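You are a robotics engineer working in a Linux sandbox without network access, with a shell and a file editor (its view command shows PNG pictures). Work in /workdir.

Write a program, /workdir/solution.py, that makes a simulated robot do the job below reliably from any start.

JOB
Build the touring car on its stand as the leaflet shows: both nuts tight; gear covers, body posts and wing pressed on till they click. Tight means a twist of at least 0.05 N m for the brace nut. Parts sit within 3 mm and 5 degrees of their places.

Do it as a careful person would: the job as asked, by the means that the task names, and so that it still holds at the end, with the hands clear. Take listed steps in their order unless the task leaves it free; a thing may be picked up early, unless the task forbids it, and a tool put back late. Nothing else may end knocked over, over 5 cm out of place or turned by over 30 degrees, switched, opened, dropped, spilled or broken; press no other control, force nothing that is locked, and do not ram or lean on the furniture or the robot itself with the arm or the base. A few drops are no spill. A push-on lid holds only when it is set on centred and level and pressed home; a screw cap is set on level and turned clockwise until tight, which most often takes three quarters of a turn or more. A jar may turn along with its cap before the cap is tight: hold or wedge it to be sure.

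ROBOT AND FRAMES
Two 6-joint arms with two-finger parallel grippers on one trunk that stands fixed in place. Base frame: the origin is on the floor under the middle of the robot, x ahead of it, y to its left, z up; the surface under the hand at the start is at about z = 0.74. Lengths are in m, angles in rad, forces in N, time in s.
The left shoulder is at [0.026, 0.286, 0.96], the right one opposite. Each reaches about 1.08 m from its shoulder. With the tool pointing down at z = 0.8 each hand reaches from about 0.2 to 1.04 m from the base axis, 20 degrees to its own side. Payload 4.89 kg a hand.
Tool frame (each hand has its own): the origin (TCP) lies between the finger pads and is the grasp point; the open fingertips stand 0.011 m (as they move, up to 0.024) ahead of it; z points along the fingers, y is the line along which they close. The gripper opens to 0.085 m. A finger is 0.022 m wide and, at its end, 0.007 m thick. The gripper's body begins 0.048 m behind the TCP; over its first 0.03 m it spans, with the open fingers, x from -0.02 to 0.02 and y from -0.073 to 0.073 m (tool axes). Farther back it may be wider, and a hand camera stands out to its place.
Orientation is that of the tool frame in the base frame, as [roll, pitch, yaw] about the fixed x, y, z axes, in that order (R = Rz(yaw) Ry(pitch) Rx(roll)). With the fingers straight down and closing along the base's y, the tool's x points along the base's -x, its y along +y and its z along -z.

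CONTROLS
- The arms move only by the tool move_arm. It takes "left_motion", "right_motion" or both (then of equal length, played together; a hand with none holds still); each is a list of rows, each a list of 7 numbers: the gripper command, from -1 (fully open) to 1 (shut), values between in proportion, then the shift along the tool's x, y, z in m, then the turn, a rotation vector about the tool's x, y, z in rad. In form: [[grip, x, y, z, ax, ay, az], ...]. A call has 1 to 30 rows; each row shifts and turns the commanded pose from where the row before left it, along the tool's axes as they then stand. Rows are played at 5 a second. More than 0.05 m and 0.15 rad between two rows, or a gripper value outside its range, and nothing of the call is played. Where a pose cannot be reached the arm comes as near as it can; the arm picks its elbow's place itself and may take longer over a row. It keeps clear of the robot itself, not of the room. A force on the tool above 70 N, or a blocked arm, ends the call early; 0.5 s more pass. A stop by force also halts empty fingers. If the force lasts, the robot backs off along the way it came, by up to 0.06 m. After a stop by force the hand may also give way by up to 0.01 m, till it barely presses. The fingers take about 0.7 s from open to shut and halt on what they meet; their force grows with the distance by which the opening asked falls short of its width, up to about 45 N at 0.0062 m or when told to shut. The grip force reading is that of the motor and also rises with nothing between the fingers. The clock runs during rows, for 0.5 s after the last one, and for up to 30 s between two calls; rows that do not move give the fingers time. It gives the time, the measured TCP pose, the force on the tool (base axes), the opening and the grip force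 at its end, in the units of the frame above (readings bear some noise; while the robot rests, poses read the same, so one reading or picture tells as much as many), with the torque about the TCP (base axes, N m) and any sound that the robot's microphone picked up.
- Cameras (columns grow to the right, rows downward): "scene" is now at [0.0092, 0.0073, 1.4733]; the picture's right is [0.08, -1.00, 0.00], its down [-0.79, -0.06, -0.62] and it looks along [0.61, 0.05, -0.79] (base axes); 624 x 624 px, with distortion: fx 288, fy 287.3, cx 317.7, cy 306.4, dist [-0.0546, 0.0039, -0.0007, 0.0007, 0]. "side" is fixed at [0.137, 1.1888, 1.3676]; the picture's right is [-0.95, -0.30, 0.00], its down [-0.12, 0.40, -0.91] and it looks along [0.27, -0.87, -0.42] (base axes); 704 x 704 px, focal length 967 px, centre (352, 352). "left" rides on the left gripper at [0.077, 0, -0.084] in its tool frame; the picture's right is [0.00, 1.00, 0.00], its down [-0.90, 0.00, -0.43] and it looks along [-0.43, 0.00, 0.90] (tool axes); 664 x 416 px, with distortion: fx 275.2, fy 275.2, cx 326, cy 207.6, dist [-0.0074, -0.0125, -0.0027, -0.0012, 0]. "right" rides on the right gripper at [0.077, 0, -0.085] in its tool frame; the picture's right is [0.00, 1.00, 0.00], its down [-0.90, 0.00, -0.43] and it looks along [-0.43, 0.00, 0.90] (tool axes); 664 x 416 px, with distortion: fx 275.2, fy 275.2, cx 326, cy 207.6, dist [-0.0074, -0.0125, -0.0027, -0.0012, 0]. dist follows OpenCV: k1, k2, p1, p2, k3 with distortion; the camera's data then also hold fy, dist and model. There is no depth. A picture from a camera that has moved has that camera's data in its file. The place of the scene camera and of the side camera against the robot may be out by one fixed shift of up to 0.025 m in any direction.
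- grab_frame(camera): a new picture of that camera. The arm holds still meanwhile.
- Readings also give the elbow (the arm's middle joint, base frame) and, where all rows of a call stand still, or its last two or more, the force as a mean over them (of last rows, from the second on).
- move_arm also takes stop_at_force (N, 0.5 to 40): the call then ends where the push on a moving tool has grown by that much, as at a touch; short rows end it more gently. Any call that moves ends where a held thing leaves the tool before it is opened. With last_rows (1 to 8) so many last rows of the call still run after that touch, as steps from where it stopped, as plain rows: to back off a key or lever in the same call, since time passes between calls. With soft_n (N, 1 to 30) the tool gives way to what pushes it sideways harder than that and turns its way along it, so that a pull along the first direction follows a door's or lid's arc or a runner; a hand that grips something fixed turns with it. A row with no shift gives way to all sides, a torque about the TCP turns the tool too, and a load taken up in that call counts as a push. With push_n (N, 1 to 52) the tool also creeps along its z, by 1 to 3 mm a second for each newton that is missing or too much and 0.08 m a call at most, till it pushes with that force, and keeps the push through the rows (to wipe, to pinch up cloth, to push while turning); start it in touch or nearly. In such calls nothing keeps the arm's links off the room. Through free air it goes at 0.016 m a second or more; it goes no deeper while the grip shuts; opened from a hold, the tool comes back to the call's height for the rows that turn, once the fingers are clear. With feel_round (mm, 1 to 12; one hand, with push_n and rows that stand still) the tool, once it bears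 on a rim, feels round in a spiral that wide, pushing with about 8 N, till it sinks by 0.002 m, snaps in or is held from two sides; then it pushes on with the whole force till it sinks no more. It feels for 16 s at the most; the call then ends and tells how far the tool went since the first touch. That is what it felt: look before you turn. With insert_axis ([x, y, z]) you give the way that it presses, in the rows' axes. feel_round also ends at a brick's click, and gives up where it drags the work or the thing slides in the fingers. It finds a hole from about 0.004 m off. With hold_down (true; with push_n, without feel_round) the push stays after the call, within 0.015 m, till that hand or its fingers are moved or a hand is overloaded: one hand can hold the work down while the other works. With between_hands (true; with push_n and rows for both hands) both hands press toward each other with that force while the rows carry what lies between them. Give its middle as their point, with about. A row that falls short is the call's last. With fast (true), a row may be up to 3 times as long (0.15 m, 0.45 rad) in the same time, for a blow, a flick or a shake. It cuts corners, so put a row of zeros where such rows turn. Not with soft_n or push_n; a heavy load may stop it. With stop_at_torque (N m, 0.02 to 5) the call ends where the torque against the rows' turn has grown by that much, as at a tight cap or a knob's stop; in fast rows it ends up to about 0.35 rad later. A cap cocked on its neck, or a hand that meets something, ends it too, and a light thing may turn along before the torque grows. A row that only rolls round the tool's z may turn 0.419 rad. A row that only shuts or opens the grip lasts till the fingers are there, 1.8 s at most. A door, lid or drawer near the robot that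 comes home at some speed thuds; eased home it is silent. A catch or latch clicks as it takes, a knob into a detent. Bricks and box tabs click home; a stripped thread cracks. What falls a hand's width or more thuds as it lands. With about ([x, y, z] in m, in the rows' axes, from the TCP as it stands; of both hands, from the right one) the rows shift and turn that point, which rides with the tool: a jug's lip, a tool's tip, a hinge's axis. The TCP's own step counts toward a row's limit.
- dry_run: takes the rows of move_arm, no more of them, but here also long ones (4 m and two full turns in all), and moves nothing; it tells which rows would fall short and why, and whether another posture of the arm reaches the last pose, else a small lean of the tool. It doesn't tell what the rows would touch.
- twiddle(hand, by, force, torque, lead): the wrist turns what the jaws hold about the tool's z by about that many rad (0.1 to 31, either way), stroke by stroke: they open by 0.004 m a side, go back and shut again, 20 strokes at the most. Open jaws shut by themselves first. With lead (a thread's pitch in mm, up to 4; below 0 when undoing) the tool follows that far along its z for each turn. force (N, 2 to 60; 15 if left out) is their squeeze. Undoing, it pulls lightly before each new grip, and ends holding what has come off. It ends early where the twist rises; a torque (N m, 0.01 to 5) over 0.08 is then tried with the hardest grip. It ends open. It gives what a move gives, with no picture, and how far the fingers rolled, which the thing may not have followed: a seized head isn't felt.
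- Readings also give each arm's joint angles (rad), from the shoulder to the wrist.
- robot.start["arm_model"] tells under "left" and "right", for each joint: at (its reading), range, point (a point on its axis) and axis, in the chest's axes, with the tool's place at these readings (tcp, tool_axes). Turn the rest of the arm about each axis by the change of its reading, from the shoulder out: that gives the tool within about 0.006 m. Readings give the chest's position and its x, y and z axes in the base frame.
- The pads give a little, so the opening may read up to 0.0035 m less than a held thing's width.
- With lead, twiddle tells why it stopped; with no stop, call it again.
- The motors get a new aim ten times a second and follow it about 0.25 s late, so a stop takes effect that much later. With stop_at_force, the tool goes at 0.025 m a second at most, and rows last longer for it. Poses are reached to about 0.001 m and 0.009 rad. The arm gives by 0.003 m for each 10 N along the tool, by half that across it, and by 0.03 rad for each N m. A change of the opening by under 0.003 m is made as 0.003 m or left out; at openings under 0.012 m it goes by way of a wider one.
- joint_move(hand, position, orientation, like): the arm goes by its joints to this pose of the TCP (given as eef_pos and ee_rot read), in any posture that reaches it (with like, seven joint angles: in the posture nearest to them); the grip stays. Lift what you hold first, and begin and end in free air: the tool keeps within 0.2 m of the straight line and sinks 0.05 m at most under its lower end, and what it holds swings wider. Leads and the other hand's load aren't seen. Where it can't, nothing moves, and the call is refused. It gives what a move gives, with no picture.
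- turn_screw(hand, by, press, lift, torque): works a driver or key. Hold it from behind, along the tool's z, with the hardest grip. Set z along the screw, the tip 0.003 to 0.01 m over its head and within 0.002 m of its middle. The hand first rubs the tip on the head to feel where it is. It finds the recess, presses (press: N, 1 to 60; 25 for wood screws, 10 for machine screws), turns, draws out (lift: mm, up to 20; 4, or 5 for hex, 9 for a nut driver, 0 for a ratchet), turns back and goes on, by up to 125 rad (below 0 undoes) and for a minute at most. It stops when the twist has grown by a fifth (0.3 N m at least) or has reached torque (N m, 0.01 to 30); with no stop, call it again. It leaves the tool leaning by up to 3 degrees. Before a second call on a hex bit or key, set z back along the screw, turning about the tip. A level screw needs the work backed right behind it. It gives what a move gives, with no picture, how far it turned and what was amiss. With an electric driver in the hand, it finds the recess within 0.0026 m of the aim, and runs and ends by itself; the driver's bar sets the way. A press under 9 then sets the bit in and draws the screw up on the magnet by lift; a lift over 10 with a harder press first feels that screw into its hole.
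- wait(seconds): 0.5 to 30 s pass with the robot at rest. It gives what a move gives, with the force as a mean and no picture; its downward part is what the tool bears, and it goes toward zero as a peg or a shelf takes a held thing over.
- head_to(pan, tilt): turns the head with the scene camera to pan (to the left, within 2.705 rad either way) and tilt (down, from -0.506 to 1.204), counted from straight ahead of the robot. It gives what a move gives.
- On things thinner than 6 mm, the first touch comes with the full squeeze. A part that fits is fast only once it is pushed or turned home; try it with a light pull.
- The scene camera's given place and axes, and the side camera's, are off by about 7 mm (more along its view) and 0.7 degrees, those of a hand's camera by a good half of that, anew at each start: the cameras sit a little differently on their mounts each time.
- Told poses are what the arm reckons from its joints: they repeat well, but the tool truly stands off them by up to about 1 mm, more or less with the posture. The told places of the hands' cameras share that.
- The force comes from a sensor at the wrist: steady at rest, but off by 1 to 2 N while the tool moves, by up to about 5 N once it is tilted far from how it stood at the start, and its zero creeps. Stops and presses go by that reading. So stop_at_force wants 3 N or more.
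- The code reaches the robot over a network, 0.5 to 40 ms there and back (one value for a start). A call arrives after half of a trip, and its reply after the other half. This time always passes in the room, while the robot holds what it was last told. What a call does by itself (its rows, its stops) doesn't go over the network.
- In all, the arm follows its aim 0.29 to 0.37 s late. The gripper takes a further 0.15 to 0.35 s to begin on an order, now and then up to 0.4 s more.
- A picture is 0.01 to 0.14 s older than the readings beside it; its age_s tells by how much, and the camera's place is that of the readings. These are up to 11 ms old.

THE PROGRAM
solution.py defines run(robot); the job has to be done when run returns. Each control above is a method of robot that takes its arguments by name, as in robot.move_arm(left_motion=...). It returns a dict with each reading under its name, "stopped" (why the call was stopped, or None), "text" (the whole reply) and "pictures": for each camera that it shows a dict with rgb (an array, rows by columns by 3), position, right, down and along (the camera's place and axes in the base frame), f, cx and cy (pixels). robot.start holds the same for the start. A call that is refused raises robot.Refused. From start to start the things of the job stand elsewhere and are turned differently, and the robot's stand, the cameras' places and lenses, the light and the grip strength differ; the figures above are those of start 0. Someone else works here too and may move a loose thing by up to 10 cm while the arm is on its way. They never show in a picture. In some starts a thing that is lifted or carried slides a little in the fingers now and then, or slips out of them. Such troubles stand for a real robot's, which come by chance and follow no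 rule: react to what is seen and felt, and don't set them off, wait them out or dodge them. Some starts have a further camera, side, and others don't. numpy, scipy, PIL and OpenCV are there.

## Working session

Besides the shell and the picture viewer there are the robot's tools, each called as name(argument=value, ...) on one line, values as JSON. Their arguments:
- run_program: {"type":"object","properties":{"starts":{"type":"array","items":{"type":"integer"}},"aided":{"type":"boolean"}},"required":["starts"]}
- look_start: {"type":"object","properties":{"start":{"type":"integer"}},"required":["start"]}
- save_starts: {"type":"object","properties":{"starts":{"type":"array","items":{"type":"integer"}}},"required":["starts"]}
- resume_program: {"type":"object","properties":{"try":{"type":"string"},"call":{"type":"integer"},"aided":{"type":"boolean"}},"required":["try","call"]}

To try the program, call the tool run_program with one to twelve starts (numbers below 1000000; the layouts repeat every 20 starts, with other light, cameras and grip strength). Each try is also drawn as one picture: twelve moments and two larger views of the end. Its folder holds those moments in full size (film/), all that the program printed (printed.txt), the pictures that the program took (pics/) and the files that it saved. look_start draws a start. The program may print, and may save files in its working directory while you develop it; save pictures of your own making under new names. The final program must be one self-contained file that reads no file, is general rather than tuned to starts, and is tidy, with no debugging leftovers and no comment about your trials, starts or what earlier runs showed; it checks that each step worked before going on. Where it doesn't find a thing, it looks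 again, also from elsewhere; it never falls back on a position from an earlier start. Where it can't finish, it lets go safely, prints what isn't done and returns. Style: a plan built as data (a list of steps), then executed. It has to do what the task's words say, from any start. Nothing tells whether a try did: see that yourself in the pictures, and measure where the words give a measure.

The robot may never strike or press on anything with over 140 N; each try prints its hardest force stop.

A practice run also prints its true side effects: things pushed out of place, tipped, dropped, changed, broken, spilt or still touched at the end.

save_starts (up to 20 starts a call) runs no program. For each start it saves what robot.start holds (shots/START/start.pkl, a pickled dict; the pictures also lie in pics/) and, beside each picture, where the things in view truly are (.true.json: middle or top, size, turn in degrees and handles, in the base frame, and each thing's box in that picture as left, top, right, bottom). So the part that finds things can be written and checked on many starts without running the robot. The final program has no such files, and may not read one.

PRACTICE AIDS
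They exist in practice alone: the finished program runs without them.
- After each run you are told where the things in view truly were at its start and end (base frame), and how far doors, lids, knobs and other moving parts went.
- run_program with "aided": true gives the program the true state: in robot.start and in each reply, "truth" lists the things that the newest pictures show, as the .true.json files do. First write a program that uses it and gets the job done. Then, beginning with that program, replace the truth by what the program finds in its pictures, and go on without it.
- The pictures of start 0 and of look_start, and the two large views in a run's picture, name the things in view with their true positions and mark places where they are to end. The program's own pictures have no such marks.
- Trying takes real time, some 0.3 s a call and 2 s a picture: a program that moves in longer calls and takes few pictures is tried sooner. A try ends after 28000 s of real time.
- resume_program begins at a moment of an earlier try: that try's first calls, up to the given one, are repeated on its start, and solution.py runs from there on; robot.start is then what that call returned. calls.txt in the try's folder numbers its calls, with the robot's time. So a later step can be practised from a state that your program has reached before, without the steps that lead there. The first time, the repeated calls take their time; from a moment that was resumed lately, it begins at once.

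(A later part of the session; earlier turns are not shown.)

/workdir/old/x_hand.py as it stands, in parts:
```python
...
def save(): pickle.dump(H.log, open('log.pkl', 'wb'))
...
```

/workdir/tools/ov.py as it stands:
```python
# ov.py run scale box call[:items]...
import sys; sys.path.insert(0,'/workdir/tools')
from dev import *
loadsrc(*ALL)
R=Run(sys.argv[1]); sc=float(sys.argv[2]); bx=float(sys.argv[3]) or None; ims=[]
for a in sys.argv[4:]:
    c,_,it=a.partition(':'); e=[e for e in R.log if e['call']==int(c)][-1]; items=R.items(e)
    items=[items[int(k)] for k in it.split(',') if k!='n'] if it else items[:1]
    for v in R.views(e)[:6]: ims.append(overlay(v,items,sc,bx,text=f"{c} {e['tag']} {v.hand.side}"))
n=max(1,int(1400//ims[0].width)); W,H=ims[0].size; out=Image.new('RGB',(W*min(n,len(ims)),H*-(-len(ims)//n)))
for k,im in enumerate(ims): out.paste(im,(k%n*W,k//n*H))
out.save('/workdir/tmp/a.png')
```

View /workdir/tmp/a.png

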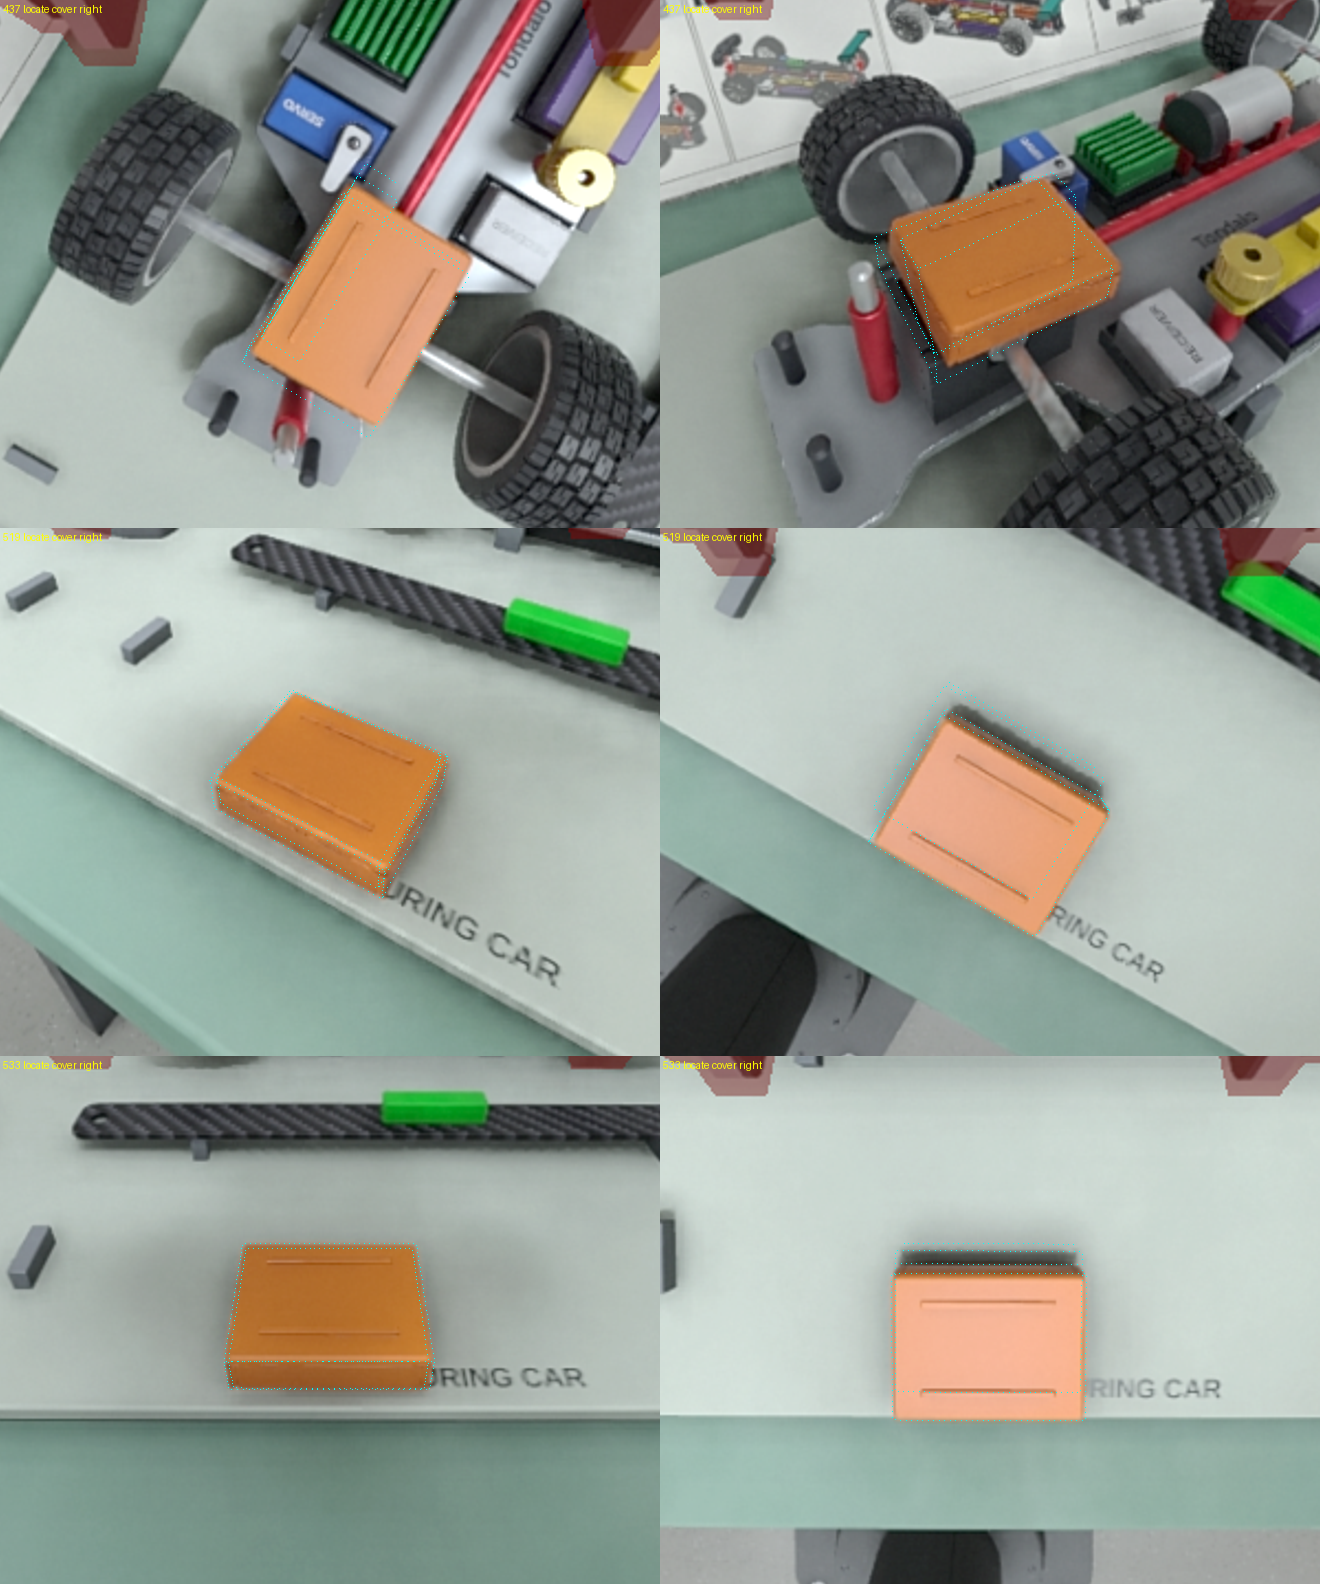

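```bash
cd /workdir && for s in 102 109 113; do echo == $s; grep -v "found\|^right\|^left\|^chest\|^head" runs/016_start$s/notes.txt | cut -c1-200 | awk -v s=$s '(s==102 && $1>104)||(s==109 && $1>60 && $1<185)||(s==113 && $1<200)' ; done
```

```text
== 102
 107   221     car [-0.1 0.3 -0.2] [0.0 -0.0 0.0] 0.52 1472
 107   221     seated [-0.3 0.3 0.0] 0.39 0.65 0.78
 107   221 screw on the nut at (-32, -35, 45)
 114   234   located nut 0.59 ([-381.1 -182.7 -2.0] 0 106) (2.84 1.57)
 114   234   move left seat c2.8 w16+12/8 tip[0.0 0.0 4.0] lean 0/0 pull 0
 119   244     before grasp [0.5 -0.4 -0.0] 0.00 0.37 0.75
 121   247     left (stopped in row 7 (left hand): the force on the tool changed by as much as was asked; the commanded pose now lies on the row's line, as far along as the tool got) [0.7 -0.7 -0.5]
 121   247 !! Trying again: the fingers met something at the nut
 129   262   located nut 0.59 ([-381.4 -182.1 1.5] 90 -62) (3.53 1.57)
 129   262   move left aside c4.7 w16+12/10 tip[-0.5 0.0 7.5] lean 45/45 pull 0
 130   265 !! Stopped: row 7 steps farther than a row can; nothing moved. Not done: screw on the nut at (-32, -35, 45); screw on the nut at (60, -35, 45); fit the control at (-16.5, 33, 22); fit the s
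 130   265 cpu 37.3 real 365.5
 131   271     short by [-28.8 -304.0 -78.3] (457.3 1322.0 0.80) joint angles: [-0.803, -0.26, 0.0, 1.955, 1.698, 1.571, -0.803]
 131   271 !! The hands could not be taken clear: the left arm did not get where it was sent.
 132   273 cpu 37.3 real 371.4
== 109
  64   139     before grasp [0.1 -0.2 -0.0] 0.14 0.52 0.90
  67   144     gripped 30.0 of 30 off [-0.3 -0.4 -0.2] [-0.1 -0.1 -0.0] [-0.1 -0.3 1.1]
  69   147     left (stopped in row 3 (left hand): the held thing left the tool; the commanded pose is now the measured one) [0.3 -0.5 0.6]
  69   147 !! Trying again: the battery slipped out of the fingers
  83   176   located battery 0.72 ([-317.0 -182.1 9.5] 1 165) (0.54 0.02)
  83   176   move left seat c1.3 w30+12/8 tip[0.0 0.0 10.0] lean 1/0 pull 0
  88   186     before grasp [0.2 0.0 -0.0] 0.05 0.50 0.91
  90   190     gripped 30.0 of 30 off [-0.1 -0.3 0.1] [-0.1 0.2 -0.0] [-0.2 -0.3 0.6]
  93   192     load ((([-0.1 -0.1 -0.0] 0.72) 55.6 0.48 0.86) (([-0.1 -0.1 -0.0] 0.72) 55.6 0.48 0.86))
  96   202     car [1.5 1.6 0.5] [-0.0 -0.0 0.2] 0.40 1300
  96   202     load ((([-0.4 0.0 0.0] -0.85) 47.8 0.41 0.86) (([-1.1 0.1 1.3] -1.85) 58.3 0.49 0.86))
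  98   205     down -1.52 off [0.1 -0.1 0.1] [0.5 0.3] [-0.7 0.0 0.7]
 101   209     car [-0.0 0.0 -0.2] [0.1 -0.0 -0.1] 0.44 1655
 101   209     seated [-0.3 0.2 -0.3] 0.27 0.69 0.87
 101   209 fit the brace at (14, -35, 41)
 109   220   located brace 0.45 ([-72.4 -196.4 25.9] 8 142) (33.8 0.23)
 122   246   located brace 0.64 ([-58.1 -181.9 7.0] 3 149) (1.20 0.05)
 122   246   move left seat c1.7 w8+12/8 tip[0.0 0.0 5.0] lean 3/0 pull 0
 127   257     before grasp [0.5 -0.0 -0.0] 0.14 0.58 0.88
 131   263     gripped 7.90 of 8 off [-0.1 0.4 0.8] [-0.2 -0.2 0.2] [-1.5 0.1 0.1]
 134   265     load ((([0.4 -0.1 0.1] -0.61) 75.2 0.59 0.68) (([0.9 -0.1 9.0] 11.3) 68.1 0.42 0.72))
 137   273     car [0.0 -0.1 0.0] [0.0 0.0 0.0] 0.44 1414
 137   273     load ((([-0.3 0.1 -0.0] 0.40) 84.3 0.64 0.65) (([0.6 0.1 6.0] 13.4) 64.4 0.41 0.68))
 139   277     down 1.34 off [-0.0 0.3 -0.2] [-0.3 -0.2] [-0.5 0.0 1.1]
 140   283     feel 3 8 [-1.7 -0.3 -0.2] [-0.8 -0.6 7.9] it sank and bears again, or is held from two sides; the comm ( [-0.0017, 0.0001, 0.0003])
 140   283     felt 1.14 off [-1.1 0.4 -0.1] [-0.0 -1.4]
 143   287     car [-0.2 -0.5 0.1] [0.1 0.0 0.0] 0.44 1587
 143   287     seated [0.1 -0.8 0.1] 0.32 0.70 0.82
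 143   287 screw on the nut at (-32, -35, 45)
 151   300   located nut 0.69 ([-376.8 -19.7 -1.0] 0 104) (0.74 0.00)
 151   300   move left seat c2.8 w16+12/8 tip[0.0 0.0 4.0] lean 0/0 pull 0
 155   309     before grasp [0.2 -0.2 0.0] 0.00 0.55 0.80
 157   312     left (stopped in row 7 (left hand): the force on the tool changed by as much as was asked; the commanded pose now lies on the row's line, as far along as the tool got) [-1.2 -0.6 1.4]
 157   312 !! Trying again: the fingers met something at the nut
 165   326   located nut 0.68 ([-376.9 -19.4 -1.2] 0 127) (0.34 0.00)
 165   326   move left seat c2.8 w16+12/8 tip[0.0 0.0 4.0] lean 0/0 pull 0
 169   335     before grasp [0.3 0.1 0.0] 0.00 0.59 0.81
 171   338     left (stopped in row 7 (left hand): the force on the tool changed by as much as was asked; the commanded pose now lies on the row's line, as far along as the tool got) [-1.2 -0.3 1.1]
 171   338 !! Trying again: the fingers met something at the nut
 179   350   located nut 0.71 ([-376.7 -19.5 -1.3] 0 149) (0.16 0.00)
 179   350   move left seat c2.8 w16+12/8 tip[0.0 0.0 4.0] lean 0/0 pull 0
 183   359     before grasp [0.2 -0.1 0.0] 0.00 0.57 0.79
 184   361     left (stopped in row 7 (left hand): the force on the tool changed by as much as was asked; the commanded pose now lies on the row's line, as far along as the tool got) [-1.4 -0.5 1.2]
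 184   361 !! Trying again: the fingers met something at the nut
== 113
   3     5 chassis 0.36 [738.7 42.1 748.0] -90.0
  15    29 calibrated left [732.1 42.1 748.4] [-0.2 0.4 -11.4] 0.85 0.46
  29    66 calibrated right [732.1 42.3 748.5] [1.8 2.2 3.8] 0.67 0.46
  54    99 fit the battery at (14, -35, 22)
  59   128   located battery 0.74 ([-290.1 -196.8 9.2] 1 -180) (0.41 0.01)
  59   128   move left seat c1.3 w30+12/8 tip[0.0 0.0 10.0] lean 1/0 pull 0
  64   140     before grasp [-1.1 1.1 -0.0] 0.61 0.23 0.52
  67   144     gripped 29.9 of 30 off [0.2 0.1 -0.0] [0.2 -0.2 -0.0] [-1.2 0.3 -0.2]
  70   147     load ((([0.4 0.0 0.1] 1.00) 9.42 0.09 0.45) (([-16.0 -0.0 -8.6] 23.6) 22.3 0.44 0.70))
  74   159     left (stopped in row 14 (left hand): the force on the tool changed by as much as was asked; the commanded pose now lies on the row's line, as far along as the tool got) [-0.6 0.2 -2.7]
  74   159 !! Trying again: the left hand met something on its way down
  78   168     left (stopped in row 18 (left hand): the force on the tool changed by as much as was asked; the commanded pose now lies on the row's line, as far along as the tool got) [-0.1 0.2 -1.4]
  78   168 !! Trying again: the left hand met something on its way down
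  82   177     left (stopped in row 18 (left hand): the force on the tool changed by as much as was asked; the commanded pose now lies on the row's line, as far along as the tool got) [-1.6 0.3 -0.5]
  82   177 !! Trying again: the left hand met something on its way down
  86   186     left (stopped in row 18 (left hand): the force on the tool changed by as much as was asked; the commanded pose now lies on the row's line, as far along as the tool got) [-0.9 -0.6 -1.2]
  86   186 !! Trying again: the left hand met something on its way down
  91   194     load ((([0.3 0.0 0.0] -0.43) 8.24 0.14 0.57) (([-4.3 0.0 -0.0] 11.0) 16.7 0.33 0.67))
  92   196     left (stopped in row 3 (left hand): the force on the tool changed by as much as was asked; the commanded pose now lies on the row's line, as far along as the tool got) [-0.6 -1.6 0.2]
  96   202     laid ([59.1 -220.0 28.4] 9 0)
 103   217   located battery 0.63 ([76.6 -228.8 15.5] 20 176) (19.5 0.37)
 110   228   located battery 0.65 ([76.3 -228.8 12.5] 0 176) (3.01 0.35)
 110   228   move right seat c1.3 w30+12/8 tip[0.0 0.0 10.0] lean 0/0 pull 0
 114   238     before grasp [-1.1 0.5 0.0] 0.06 0.31 0.85
 117   244     gripped 27.5 of 30 off [-0.2 0.1 0.4] [0.2 0.1 0.2] [-2.9 -1.7 8.4]
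 118   245     right (stopped in row 3 (right hand): the held thing left the tool; the commanded pose is now the measured one) [0.1 -0.9 -1.0]
 118   245 !! Trying again: the battery slipped out of the fingers
 133   276   located battery 0.71 ([77.2 -228.4 16.0] 90 -4) (1.07 3.14)
 133   276   move right seat c3.2 w72+12/8 tip[0.0 10.8 14.8] lean 45/45 pull 0
 137   285     before grasp [-0.4 0.0 0.0] 1.44 0.40 0.80
 141   291     gripped 71.9 of 72 off [0.0 -0.4 -0.6] [-0.3 -0.1 0.1] [-0.3 -1.0 1.1]
 144   294     load ((([-0.2 0.0 -0.1] -2.92) 92.3 0.57 0.86) (([0.0 0.0 -0.1] 5.50) 71.4 0.44 0.89))
 148   304     car [-0.2 -0.1 0.4] [-0.1 0.1 0.1] 0.47 2427
 148   304     load ((([0.2 0.1 0.1] -2.82) 72.8 0.45 0.90) (([1.2 -0.0 -0.0] 0.08) 66.4 0.41 0.89))
 150   307     down 3.75 off [0.1 0.3 0.0] [0.2 -0.8] [-1.3 -1.1 0.5]
 151   315     feel 3 8 [-2.0 -1.0 -2.5] [-0.4 -0.6 7.3] it sank and bears again, or is held from two sides; the comm ( [-0.0017, -0.0013, -0.0002])
 151   315     felt 1.46 off [0.7 0.8 0.4] [0.9 -2.6]
 154   319     car [0.6 -0.3 -0.3] [0.1 0.1 0.0] 0.47 2714
 154   319     seated [0.2 -0.4 -0.5] 0.78 0.51 0.94
 154   319 fit the brace at (14, -35, 41)
 164   341   located brace 0.69 ([-165.3 -197.5 14.9] 0 180) (0.82 0.00)
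 164   341   move left seat c1.7 w8+12/8 tip[0.0 0.0 5.0] lean 0/0 pull 0
 168   353     before grasp [0.5 -0.1 -0.0] 0.09 0.60 0.86
 171   358     gripped 8.10 of 8 off [-0.1 0.2 0.3] [0.1 0.1 0.0] [-1.1 -0.4 -0.2]
 174   360     load ((([-0.5 0.0 0.0] -0.46) 71.5 0.57 0.64) (([-1.7 0.0 12.3] 8.53) 64.3 0.37 0.69))
 177   369     car [0.9 -0.0 -0.8] [0.2 -0.2 0.1] 0.42 1451
 177   369     load ((([-0.6 -0.1 -0.0] 0.74) 60.5 0.48 0.64) (([-1.4 0.0 21.0] 18.1) 40.5 0.20 0.71))
 179   372     down 0.97 off [0.0 -0.1 0.1] [0.3 0.2] [-0.8 -0.9 0.5]
 180   381     feel 3 8 [0.7 3.5 0.0] [-0.9 -0.5 7.0] it sank and bears again, or is held from two sides; the comm ( [0.0002, 0.0034, 0.0001])
 180   381     felt 0.97 off [-0.5 -0.4 -0.9] [-3.1 1.2]
 183   385     car [-2.7 1.1 0.2] [0.0 -0.1 0.3] 0.43 1530
 183   385     seated [-0.3 0.0 0.1] 0.46 0.62 0.79
 183   385 screw on the nut at (-32, -35, 45)
 192   402   located nut 0.62 ([-401.1 38.0 -2.1] 180 -99) (0.50 0.00)
 192   402 !! Trying again: the fingers can not get at the nut
```

```bash
cd /workdir && for s in 112 116 119; do echo == $s; grep -v "^right\|^left\|^chest\|^head" runs/016_start$s/notes.txt | cut -c1-220 | awk -v s=$s '(s==112 && $1>524)||(s==116 && $1>474 && $1<512)||(s==119 && $1>524 && $1<600)' ; done; echo == 107;  grep -v "^right\|^left\|^chest\|^head" runs/016_start107/notes.txt | cut -c1-220 | awk '$1>418'
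```

```text
== 112
 525  1423     feel 3 4 [0.9 1.1 -0.2] [0.6 0.2 3.2] it sank and bears again, or is held from two sides; the comm ( [0.0007, 0.0012, -0.0002])
 525  1423     felt 1.43 off [0.7 -0.7 -1.9] [-0.8 0.2]
 528  1427     car [-0.6 -0.3 -0.2] [0.1 -0.0 1.0] 0.39 744
 528  1427     seated [0.8 -0.1 0.1] 0.25 0.52 0.70
 528  1427 fit the post at (-131, 0, 64.5)
 536  1447   located post 0.73 ([-337.8 -95.3 5.6] 90 145) (1.62 0.01)
 536  1447   move left aside c8.9 w13+12/10 tip[3.2 0.0 11.9] lean 45/45 pull 0
 541  1458     before grasp [-0.1 -0.0 -0.0] 0.37 0.53 0.84
 545  1464     gripped 12.9 of 13.0 off [0.2 0.0 -0.2] [-0.2 0.1 -0.0] [-0.5 2.5 -3.9]
 548  1466     load ((([-0.2 0.1 0.0] -0.34) 37.4 0.42 0.50) (([0.0 0.0 1.4] 14.6) 64.7 0.51 0.51))
 548  1466 !! Stopped: row 24 steps farther than a row can; nothing moved. Not done: fit the post at (-131, 0, 64.5); fit the post at (131, 0, 64.5); press the posts home; fit the wing at (152, 0, 51); press the wing hom
 548  1466 cpu 94.8 real 2397.6
 550  1470     short by [37.4 334.0 -17.7] (387.2 969.0 1.19) s: [-0.805, -0.255, 0.0, 1.955, 1.698, 1.566, -0.808]
 550  1470 !! The hands could not be taken clear: the left arm did not get where it was sent.
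 552  1473 cpu 94.9 real 2404.1
== 116
 475  1248     car [-1.0 -0.3 0.4] [0.1 -0.1 -0.3] 0.40 773
 475  1248     seated [0.6 -0.2 0.2] 0.22 0.62 0.71
 475  1248 fit the post at (-131, 0, 64.5)
 484  1269   located post 0.66 ([-354.1 -203.1 6.1] 88 161) (0.97 0.03)
 484  1269   move left aside c8.9 w13+12/10 tip[3.2 0.0 11.9] lean 43/45 pull 0
 488  1280     before grasp [-0.2 0.0 -0.0] 0.63 0.62 0.87
 492  1286     gripped 12.8 of 13.0 off [0.3 -0.2 0.4] [-0.2 0.2 0.0] [1.4 -0.3 0.5]
 495  1288     load ((([0.3 -0.0 0.1] -0.22) 24.8 0.28 0.60) (([-5.7 -0.0 12.3] 18.5) 39.9 0.28 0.68))
 499  1303     left (stopped in row 22 (left hand): the force on the tool changed by as much as was asked; the commanded pose now lies on the row's line, as far along as the tool got) [0.3 -0.1 2.2]
 499  1303 !! Trying again: the left hand met something on its way down
 503  1313     left (stopped in row 22 (left hand): the force on the tool changed by as much as was asked; the commanded pose now lies on the row's line, as far along as the tool got) [1.0 -0.2 1.2]
 503  1313 !! Trying again: the left hand met something on its way down
 507  1322     left (stopped in row 22 (left hand): the force on the tool changed by as much as was asked; the commanded pose now lies on the row's line, as far along as the tool got) [0.5 1.2 1.3]
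 507  1322 !! Trying again: the left hand met something on its way down
 511  1332     left (stopped in row 22 (left hand): the force on the tool changed by as much as was asked; the commanded pose now lies on the row's line, as far along as the tool got) [1.1 0.0 1.5]
 511  1332 !! Trying again: the left hand met something on its way down
== 119
 530  1404   located post 0.66 ([-376.6 58.4 -1.6] 90 165) (1.64 0.01)
 530  1404   move left aside c8.9 w13+7/10 tip[3.2 0.0 11.9] lean 45/45 pull 0
 535  1415     before grasp [0.2 0.1 -0.0] 0.72 0.54 0.82
 537  1418     left (stopped in row 7 (left hand): the force on the tool changed by as much as was asked; the commanded pose now lies on the row's line, as far along as the tool got) [0.3 0.4 0.7]
 537  1418 !! Trying again: the fingers met something at the post
 546  1432   located post 0.66 ([-377.1 58.1 -2.0] 90 165) (0.72 0.00)
 546  1432   move left aside c8.7 w13+12/10 tip[4.2 0.0 7.3] lean 45/45 pull 0
 551  1444     before grasp [0.1 -0.3 -0.0] 0.69 0.49 0.82
 553  1447     left (stopped in row 7 (left hand): the force on the tool changed by as much as was asked; the commanded pose now lies on the row's line, as far along as the tool got) [-0.3 0.4 1.1]
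 553  1447 !! Trying again: the fingers met something at the post
 562  1462   located post 0.68 ([-377.3 58.1 -2.0] 90 166) (0.13 0.01)
 562  1462   move left aside c8.7 w13+12/10 tip[4.2 0.0 7.3] lean 45/45 pull 0
 567  1473     before grasp [0.2 -0.5 -0.0] 0.03 0.57 0.80
 569  1476     left (stopped in row 7 (left hand): the force on the tool changed by as much as was asked; the commanded pose now lies on the row's line, as far along as the tool got) [0.5 0.2 0.1]
 569  1476 !! Trying again: the fingers met something at the post
 578  1491   located post 0.67 ([-377.1 58.0 -2.1] 90 165) (0.19 0.01)
 578  1491   move left aside c8.7 w13+12/10 tip[4.2 0.0 7.3] lean 45/45 pull 0
 583  1503     before grasp [0.4 -0.4 -0.0] 0.30 0.51 0.82
 585  1506     left (stopped in row 7 (left hand): the force on the tool changed by as much as was asked; the commanded pose now lies on the row's line, as far along as the tool got) [0.7 0.3 -0.4]
 585  1506 !! Trying again: the fingers met something at the post
 594  1521   located post 0.67 ([-377.1 58.0 -1.9] 90 166) (0.30 0.01)
 594  1521   move left seat c8.7 w13+12/8 tip[4.2 0.0 7.3] lean 45/45 pull 0
 599  1535     before grasp [-0.7 0.1 -0.0] 0.02 0.52 0.49
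== 107
 419  1108     down -0.71 off [0.2 0.0 -0.1] [-0.0 -0.5] [0.4 1.2 0.7]
 422  1112     car [-0.2 -0.2 0.4] [-0.0 -0.1 -0.1] 0.38 524
 422  1112     seated [0.0 -0.1 -0.4] 1.11 0.44 0.72
 422  1112 press the covers home
 430  1133     touch left True [0.7 -0.1 2.1] [0.4 0.4 1.2]
 431  1135     touch right True [-0.7 -0.1 0.8] [-0.7 1.3 0.8]
 432  1136     press (([0.7 -0.1 2.0] [0.1 0.8 3.6]) ([-0.6 -0.1 0.6] [-1.0 1.0 4.1])) ()
 433  1137     press (([0.9 -0.2 1.8] [-0.6 1.1 8.3]) ([-0.5 0.0 0.4] [-2.0 0.7 9.1])) ()
 434  1139     press (([1.1 -0.3 1.7] [-1.1 1.3 11.7]) ([-0.4 -0.3 0.3] [-2.2 2.3 12.7])) ()
 435  1140     press (([0.8 0.0 1.6] [1.2 -0.9 14.8]) ([-0.3 -0.2 0.2] [-1.5 0.5 15.9])) ()
 436  1141     press (([0.7 0.1 0.5] [-2.5 1.6 18.0]) ([-0.4 -0.5 -0.6] [-2.6 1.5 18.9])) (heard: snap, snap)
 442  1152 fit the deck at (0, 0, 61.5)
 447  1163   located deck 0.71 ([-0.4 -130.8 14.5] 0 180) (1.05 0.00)
 447  1163   move right seat c1.3 w10+12/8 tip[0.0 0.0 4.0] lean 0/0 pull 0
 451  1173     before grasp [0.5 0.0 -0.0] 0.09 0.59 0.74
 453  1177     gripped 10.1 of 10 off [0.1 -0.2 0.4] [-0.0 0.0 0.0] [-0.3 1.2 0.3]
 456  1179     load ((([0.1 -0.1 0.1] -0.98) 76.6 0.68 0.52) (([0.1 -0.1 0.1] -1.10) 76.6 0.68 0.52))
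 460  1188     car [-0.2 -0.1 -0.4] [0.0 0.0 0.2] 0.43 668
 460  1188     load ((([-0.6 0.2 -0.1] 1.05) 40.8 0.36 0.51) (([-3.2 -0.1 1.5] -3.91) 46.4 0.40 0.52))
 462  1192     down 2.33 off [0.1 0.1 -0.2] [0.2 0.1] [0.0 1.7 1.1]
 463  1196     feel 3 4 [0.2 0.3 -0.4] [0.4 1.8 3.8] it sank and bears again, or is held from two sides; the comm ( [0.001, 0.0001, -0.0001])
 463  1196     felt 1.94 off [0.5 -0.2 0.1] [0.1 0.1]
 466  1200     car [0.2 -0.1 0.0] [0.1 -0.1 -0.0] 0.41 759
 466  1200     seated [1.4 0.2 0.2] 0.27 0.40 0.74
 466  1200 fit the post at (-131, 0, 64.5)
 476  1223   located post 0.75 ([-356.1 -94.6 6.4] 90 -42) (1.51 0.01)
 476  1223   move left aside c8.9 w13+12/10 tip[3.2 0.0 11.9] lean 45/45 pull 0
 481  1234     before grasp [-1.8 1.6 -0.0] 2.69 0.12 0.00
 481  1234 !! Trying again: the post is no longer where it was
 490  1250   located post 0.73 ([-320.4 -143.2 6.4] 90 -178) (60.3 2.38)
 498  1264   located post 0.72 ([-320.3 -143.1 6.9] 90 -178) (0.52 0.01)
 498  1264   move left aside c6.6 w13+12/10 tip[2.1 0.0 10.8] lean 45/45 pull 0
 503  1276     before grasp [-0.1 -0.0 -0.0] 0.12 0.51 0.89
 506  1281     gripped 12.7 of 13.0 off [0.4 -0.1 -0.7] [-0.1 0.1 -0.2] [3.2 -1.2 0.6]
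 509  1283     load ((([0.0 0.1 0.0] -0.28) 36.5 0.42 0.74) (([-0.1 0.1 -0.0] 10.0) 32.9 0.50 0.75))
 513  1295     load ((([0.0 -0.1 0.0] -0.07) 36.5 0.43 0.23) (([-14.7 0.0 -6.5] -43.3) 15.0 0.27 0.59))
 518  1303     laid ([-69.6 -219.3 17.5] 0 1)
 527  1327   located post 0.63 ([-70.3 -219.2 15.6] 0 0) (0.79 0.00)
 527  1327   move left seat c2.3 w13+12/8 tip[0.0 0.0 7.0] lean 0/0 pull 0
 533  1345     before grasp [0.5 -0.4 -0.0] 0.00 0.57 0.87
 536  1350     gripped 12.7 of 13.0 off [-0.2 -0.1 0.6] [0.3 -0.2 -0.1] [0.4 -0.1 -0.4]
 539  1352     load ((([-0.8 0.0 -0.1] -0.51) 41.7 0.45 0.73) (([-1.8 0.0 1.5] -0.03) 40.7 0.43 0.74))
 542  1357     car [0.0 0.4 0.1] [-0.1 0.0 0.2] 0.44 584
 542  1357     load ((([-0.1 -0.1 -0.0] 0.22) 40.7 0.44 0.09) (([-0.1 -0.1 -0.0] 0.22) 40.7 0.44 0.09))
 544  1361     down 1.13 off [0.2 -0.0 -0.0] [0.3 -0.3] [0.2 0.7 0.6]
 545  1365     feel 3 5 [-0.6 1.2 0.1] [0.6 0.6 4.2] it sank and bears again, or is held from two sides; the comm ( [-0.0005, 0.001, 0.0001])
 545  1365     felt 1.23 off [0.6 0.4 -0.0] [-0.7 -0.6]
 548  1369     car [-0.0 -0.2 -0.4] [-0.0 0.1 0.0] 0.45 605
 548  1369     seated [-1.0 0.1 0.1] 0.13 0.60 0.69
 548  1369 fit the post at (131, 0, 64.5)
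 558  1392   located post 0.73 ([192.0 -60.7 6.3] 90 -95) (2.03 0.00)
 558  1392   move right aside c2.5 w13+12/10 tip[-5.0 0.0 10.4] lean 0/0 pull 0
 563  1404     before grasp [-0.1 -0.6 0.0] 0.61 0.52 0.86
 567  1410     gripped 12.7 of 13.0 off [-0.5 -0.3 -0.4] [0.2 -0.1 -0.2] [0.0 1.3 0.1]
 570  1413     load ((([-0.0 0.0 -0.0] 0.83) 28.7 0.32 0.40) (([0.2 0.0 0.0] 4.87) 44.8 0.49 0.40))
 573  1420     load ((([0.2 -0.1 0.0] -0.14) 35.8 0.38 0.39) (([3.3 -0.0 7.1] 42.8) 24.3 0.26 0.63))
 578  1428     laid ([-70.5 -220.0 8.4] 90 -82)
 587  1444   located post 0.72 ([-69.4 -219.6 6.4] 90 -83) (1.15 0.01)
 587  1444   move right aside c8.9 w13+12/10 tip[3.2 0.0 11.9] lean 45/45 pull 0
 592  1457     before grasp [-0.2 -0.1 -0.0] 0.10 0.51 0.87
 595  1462     gripped 12.7 of 13.0 off [0.2 -0.1 -0.1] [-0.1 -0.1 -0.3] [0.0 2.1 -0.7]
 598  1465     load ((([-0.6 0.0 -0.1] 0.15) 42.1 0.47 0.37) (([-6.5 0.0 18.7] 14.6) 13.3 0.14 0.44))
 601  1474     load ((([-0.2 -0.1 0.0] 0.05) 39.8 0.45 0.24) (([-15.7 0.0 -9.8] 19.8) 24.1 0.24 0.70))
 606  1482     laid ([-70.2 -219.7 17.2] 0 0)
 615  1498   located post 0.66 ([-69.7 -219.9 15.6] 0 15) (0.67 0.00)
 615  1498   move right seat c1.8 w13+12/8 tip[0.0 0.0 3.0] lean 0/0 pull 0
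 620  1509     before grasp [0.1 0.0 0.0] 0.00 0.43 0.84
 624  1514     gripped 13.1 of 13.0 off [-0.3 -0.4 0.1] [0.2 -0.1 0.2] [-0.3 1.2 0.1]
 627  1517     load ((([-0.5 0.1 -0.0] -1.21) 27.2 0.30 0.38) (([0.9 -0.0 10.6] -39.2) 24.4 0.29 0.67))
 630  1524     car [-0.2 0.2 -0.1] [0.1 0.1 -0.3] 0.46 226
 630  1524     load ((([-0.6 0.0 -0.1] 0.38) 40.3 0.43 0.07) (([3.3 -0.0 -9.3] 16.3) 11.4 0.15 0.09))
 632  1526     down 7.15 off [-0.2 0.2 -0.2] [0.6 0.7] [-0.5 1.1 0.9]
 633  1529     feel 3 5 [-0.1 -0.2 -7.3] [-1.2 0.6 3.6] it sank and bears again, or is held from two sides; the comm ( [0.0002, -0.0004, -0.0069])
 633  1529     felt -0.15 off [0.3 0.2 -0.2] [0.8 0.4]
 636  1533     car [-0.1 0.6 0.1] [0.0 0.1 -0.1] 0.44 246
 636  1533     seated [0.6 0.4 0.1] 0.12 0.47 0.59
 636  1533 press the posts home
 644  1551     touch left True [0.9 -0.1 3.3] [0.6 -0.3 1.0]
 645  1553     touch right True [0.5 -0.6 2.5] [-0.1 1.3 1.0]
 646  1554     press (([0.9 -0.2 3.2] [0.6 -0.4 3.2]) ([0.8 -0.5 2.2] [-0.3 1.2 5.0])) ()
 647  1556     press (([1.1 -0.3 3.0] [0.4 -0.3 7.8]) ([0.9 -0.5 2.0] [-0.6 1.2 8.7])) ()
 648  1557     press (([0.9 0.4 2.8] [0.5 -0.2 10.6]) ([1.5 -1.0 1.6] [-0.5 1.3 12.2])) ()
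 649  1558     press (([0.8 0.0 2.0] [0.5 -0.3 12.8]) ([1.1 -1.0 0.7] [-1.3 1.2 14.5])) (heard: snap, snap)
 655  1569 fit the wing at (152, 0, 51)
 663  1584   located wing 0.71 ([231.5 -127.4 18.5] 0 90) (0.23 0.00)
 663  1584   move right seat c3.1 w30+12/8 tip[6.0 22.0 22.0] lean 0/0 pull 0
 668  1597     before grasp [0.1 -0.2 -0.0] 0.05 0.58 0.94
 671  1602     gripped 30.0 of 30 off [-0.5 0.5 -0.0] [-0.1 0.0 0.1] [-0.6 1.3 0.0]
 674  1605     load ((([-0.5 0.0 0.2] 0.24) 130.5 0.66 0.91) (([-2.1 -0.0 4.6] -4.41) 72.4 0.36 0.93))
 677  1612     car [-0.6 -0.1 0.1] [-0.1 -0.0 0.2] 0.43 582
 677  1612     load ((([-0.2 -0.0 0.0] -0.08) 133.2 0.67 0.93) (([-1.4 -0.0 2.9] 0.48) 53.3 0.26 0.94))
 679  1615     down 0.25 off [-0.0 0.2 -0.0] [-0.4 -0.2] [0.2 1.3 0.8]
 682  1619     car [0.0 -0.2 0.1] [-0.1 0.2 -0.1] 0.41 669
 682  1619     seated [-0.8 -0.1 -0.1] 0.67 0.62 0.94
 682  1619 press the wing home
 689  1638     touch left True [-1.2 0.3 1.7] [0.2 -0.4 -0.4]
 690  1640     touch right True [-0.3 -0.1 2.6] [-0.5 1.9 0.7]
 691  1641     press (([-1.2 0.3 1.6] [0.3 -0.3 2.3]) ([-0.1 0.1 2.4] [-1.1 1.7 5.0])) ()
 692  1642     press (([-1.2 0.2 1.4] [-0.8 0.1 7.3]) ([0.1 0.3 2.3] [-1.6 1.7 8.9])) ()
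 693  1643     press (([-1.2 0.2 1.3] [-1.5 0.6 10.7]) ([0.3 0.9 1.8] [-0.4 2.2 11.5])) ()
 694  1645     press (([-1.3 0.2 1.3] [-0.0 0.6 13.3]) ([0.2 1.2 1.4] [-0.9 2.5 15.2])) ()
 695  1646     press (([-1.3 0.3 1.2] [-0.4 -0.9 18.0]) ([-0.1 1.3 1.0] [-2.8 0.3 18.6])) (heard: snap)
 703  1659 fit the bumper at (-151.5, 0, 22)
 711  1676   located bumper 0.78 ([-232.5 -132.7 8.0] 0 90) (0.45 0.00)
 711  1676   move left seat c4.6 w25+12/8 tip[-1.5 -30.0 7.0] lean 0/0 pull 0
 716  1688     before grasp [-0.2 -0.2 0.0] 0.14 0.74 0.90
 719  1693     gripped 19.2 of 25 off [0.0 -0.2 0.0] [0.0 -0.1 0.2] [0.5 -0.4 -0.6]
 722  1696     load ((([0.7 0.0 0.0] -0.23) 45.1 0.25 0.68) (([-0.3 0.0 27.4] 9.94) 78.2 0.35 0.85))
 728  1707     car [0.9 -0.6 1.1] [0.1 -0.2 0.4] 0.46 616
 728  1707     load ((([-0.1 -0.1 0.0] 0.55) 62.8 0.28 0.81) (([-6.3 -0.1 1.3] -0.18) 65.5 0.31 0.83))
 730  1712     down -3.31 off [-0.1 -0.1 0.3] [-0.2 -0.2] [1.3 -1.0 -0.4]
 733  1716     car [-0.1 0.0 -0.1] [-0.0 -0.1 -0.0] 0.47 690
 733  1716     seated [1.3 -0.7 0.1] 1.40 0.23 0.76
 733  1716 !! The car is built.
 733  1716 cpu 101.3 real 2676.7
 744  1743 cpu 101.5 real 2706.8
```

```bash
cd /workdir && OMP_NUM_THREADS=1 python tools/ov.py 016_start109 4 55 151:0 155:0 && cp tmp/a.png tmp/b1.png && OMP_NUM_THREADS=1 python tools/ov.py 016_start119 4 55 530:0 535:0 && cp tmp/a.png tmp/b2.png && OMP_NUM_THREADS=1 python tools/ov.py 016_start102 4 55 114:0 119:0 && cp tmp/a.png tmp/b3.png &&  OMP_NUM_THREADS=1 python tools/ov.py 016_start113 2 110 59:0 64:0 70:0 103:0 114:0 && cp tmp/a.png tmp/b4.png && python -c "
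from PIL import Image
ims=[Image.open(f'tmp/b{k}.png') for k in (1,2,3)]
o=Image.new('RGB',(max(i.width for i in ims),sum(i.height for i in ims))); y=0
for i in ims: o.paste(i,(0,y)); y+=i.height
o.save('tmp/a.png')"
```

```text
(no output)
```

View /workdir/tmp/a.png

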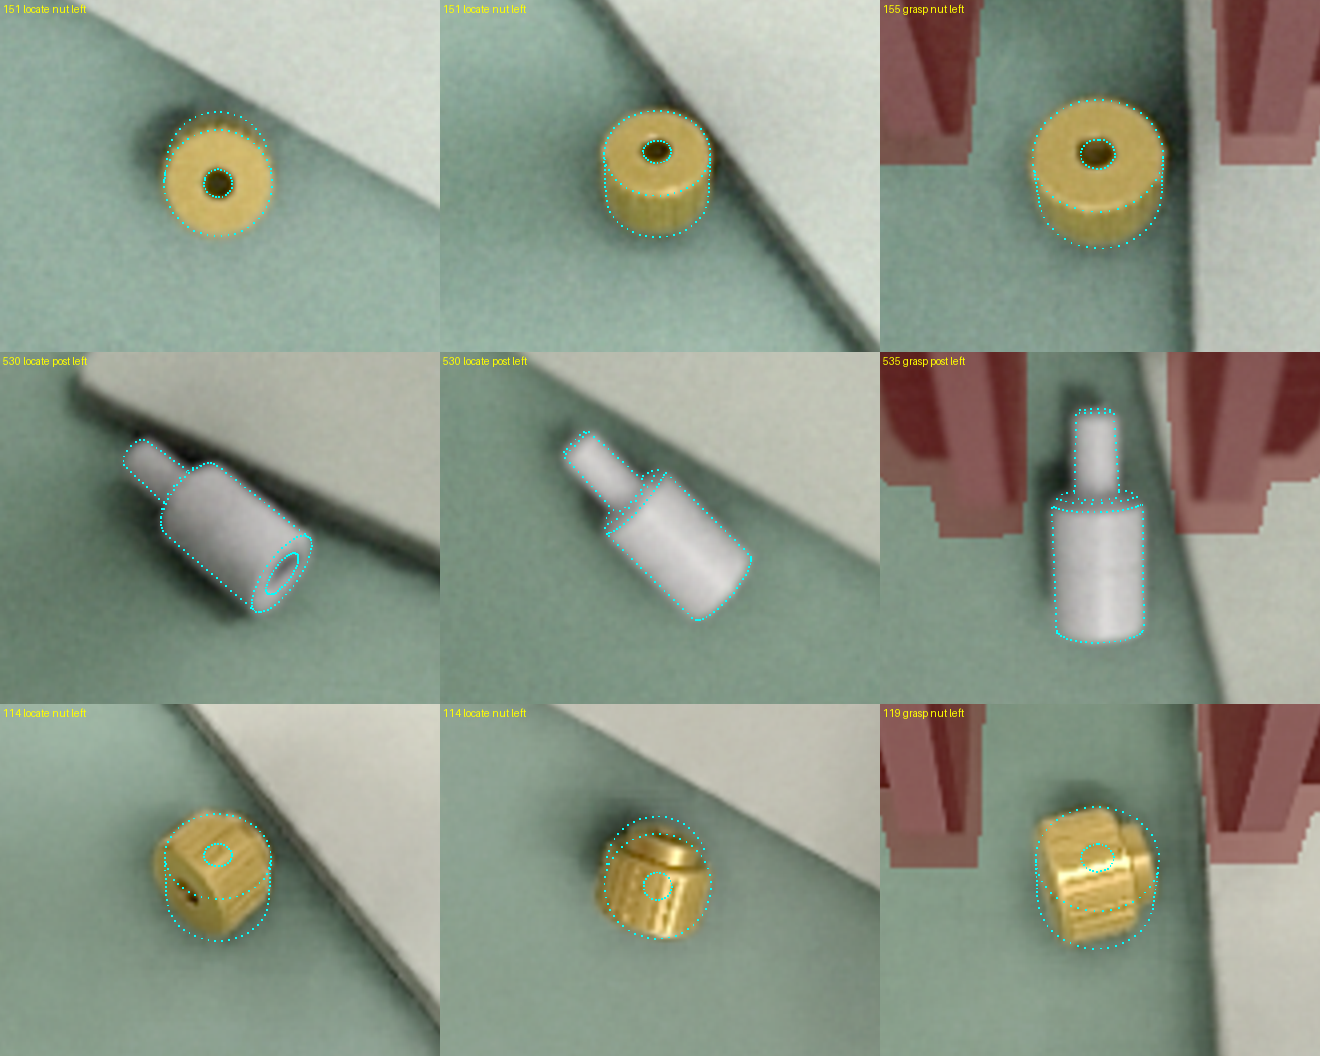

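View /workdir/tmp/b4.png

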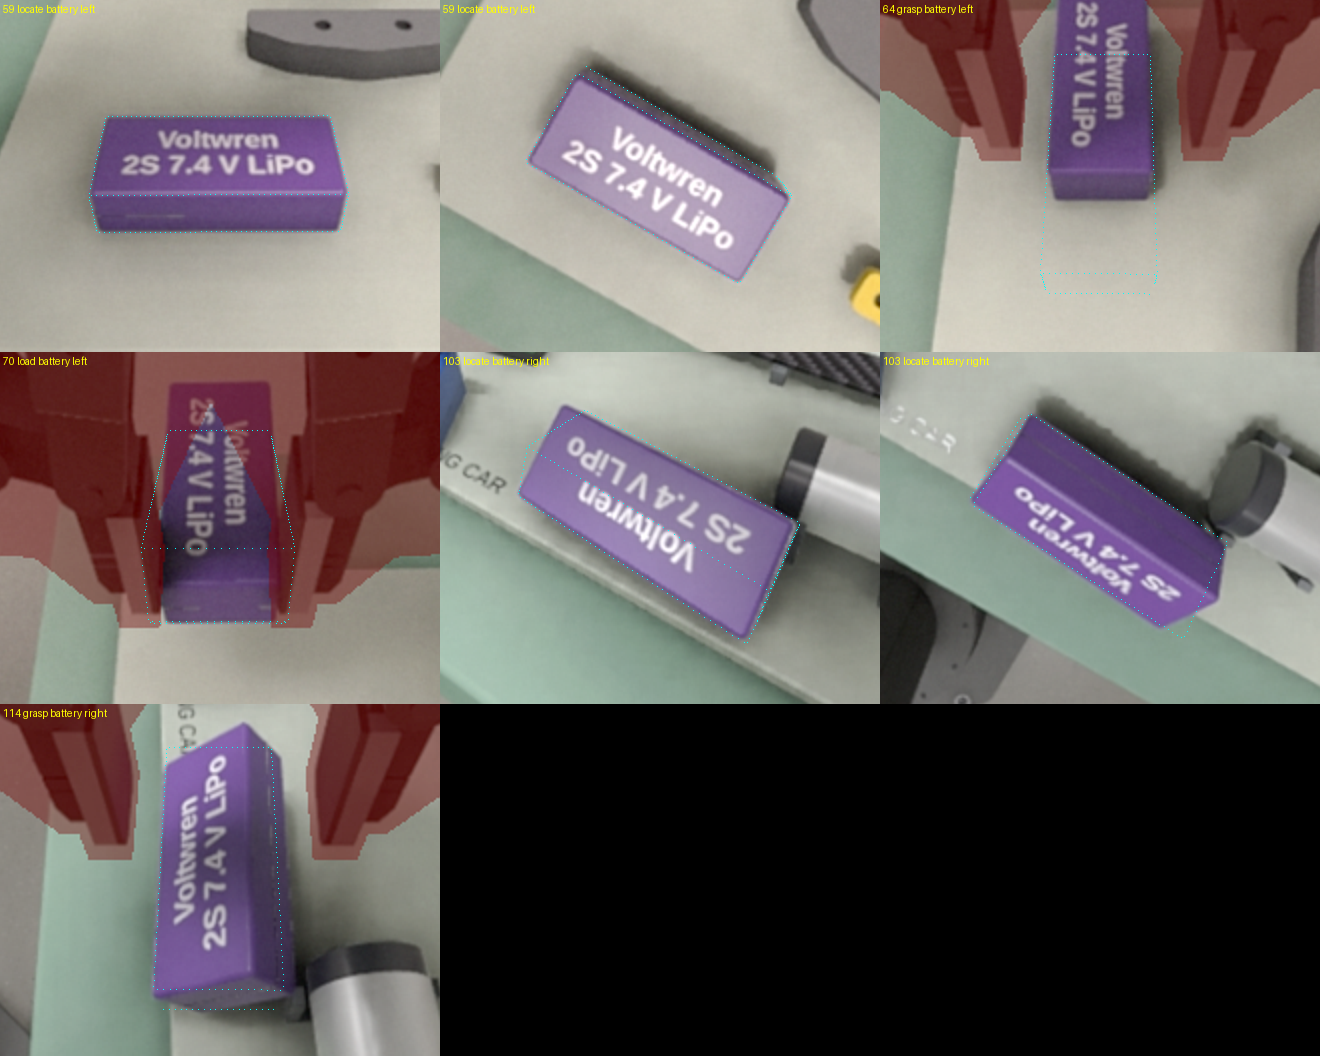

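```bash
cd /workdir && OMP_NUM_THREADS=1 python tools/ov.py 016_start107 2 115 716:0 722:0 728:0,2 733:0 743:n 2>&1 | tail -1;  OMP_NUM_THREADS=1 python tools/ov.py 016_start107 2 115 716:0 722:0 728:0,2 733:0; grep -n "move_arm\|grab" runs/016_start107/calls.txt | sed -n '728,734p' | cut -c1-200; ls runs/016_start107/pics | tail -5
```

```text
IndexError: list index out of range
734:734 1716.8 s move_arm
735:735 1723.5 s move_arm
736:736 1724.3 s move_arm
737:737 1726.6 s move_arm
738:738 1733.0 s move_arm
739:739 1733.0 s grab_frame
740:740 1735.1 s move_arm
792_left.png
794_left.json
794_left.png
796_left.json
796_left.png
```

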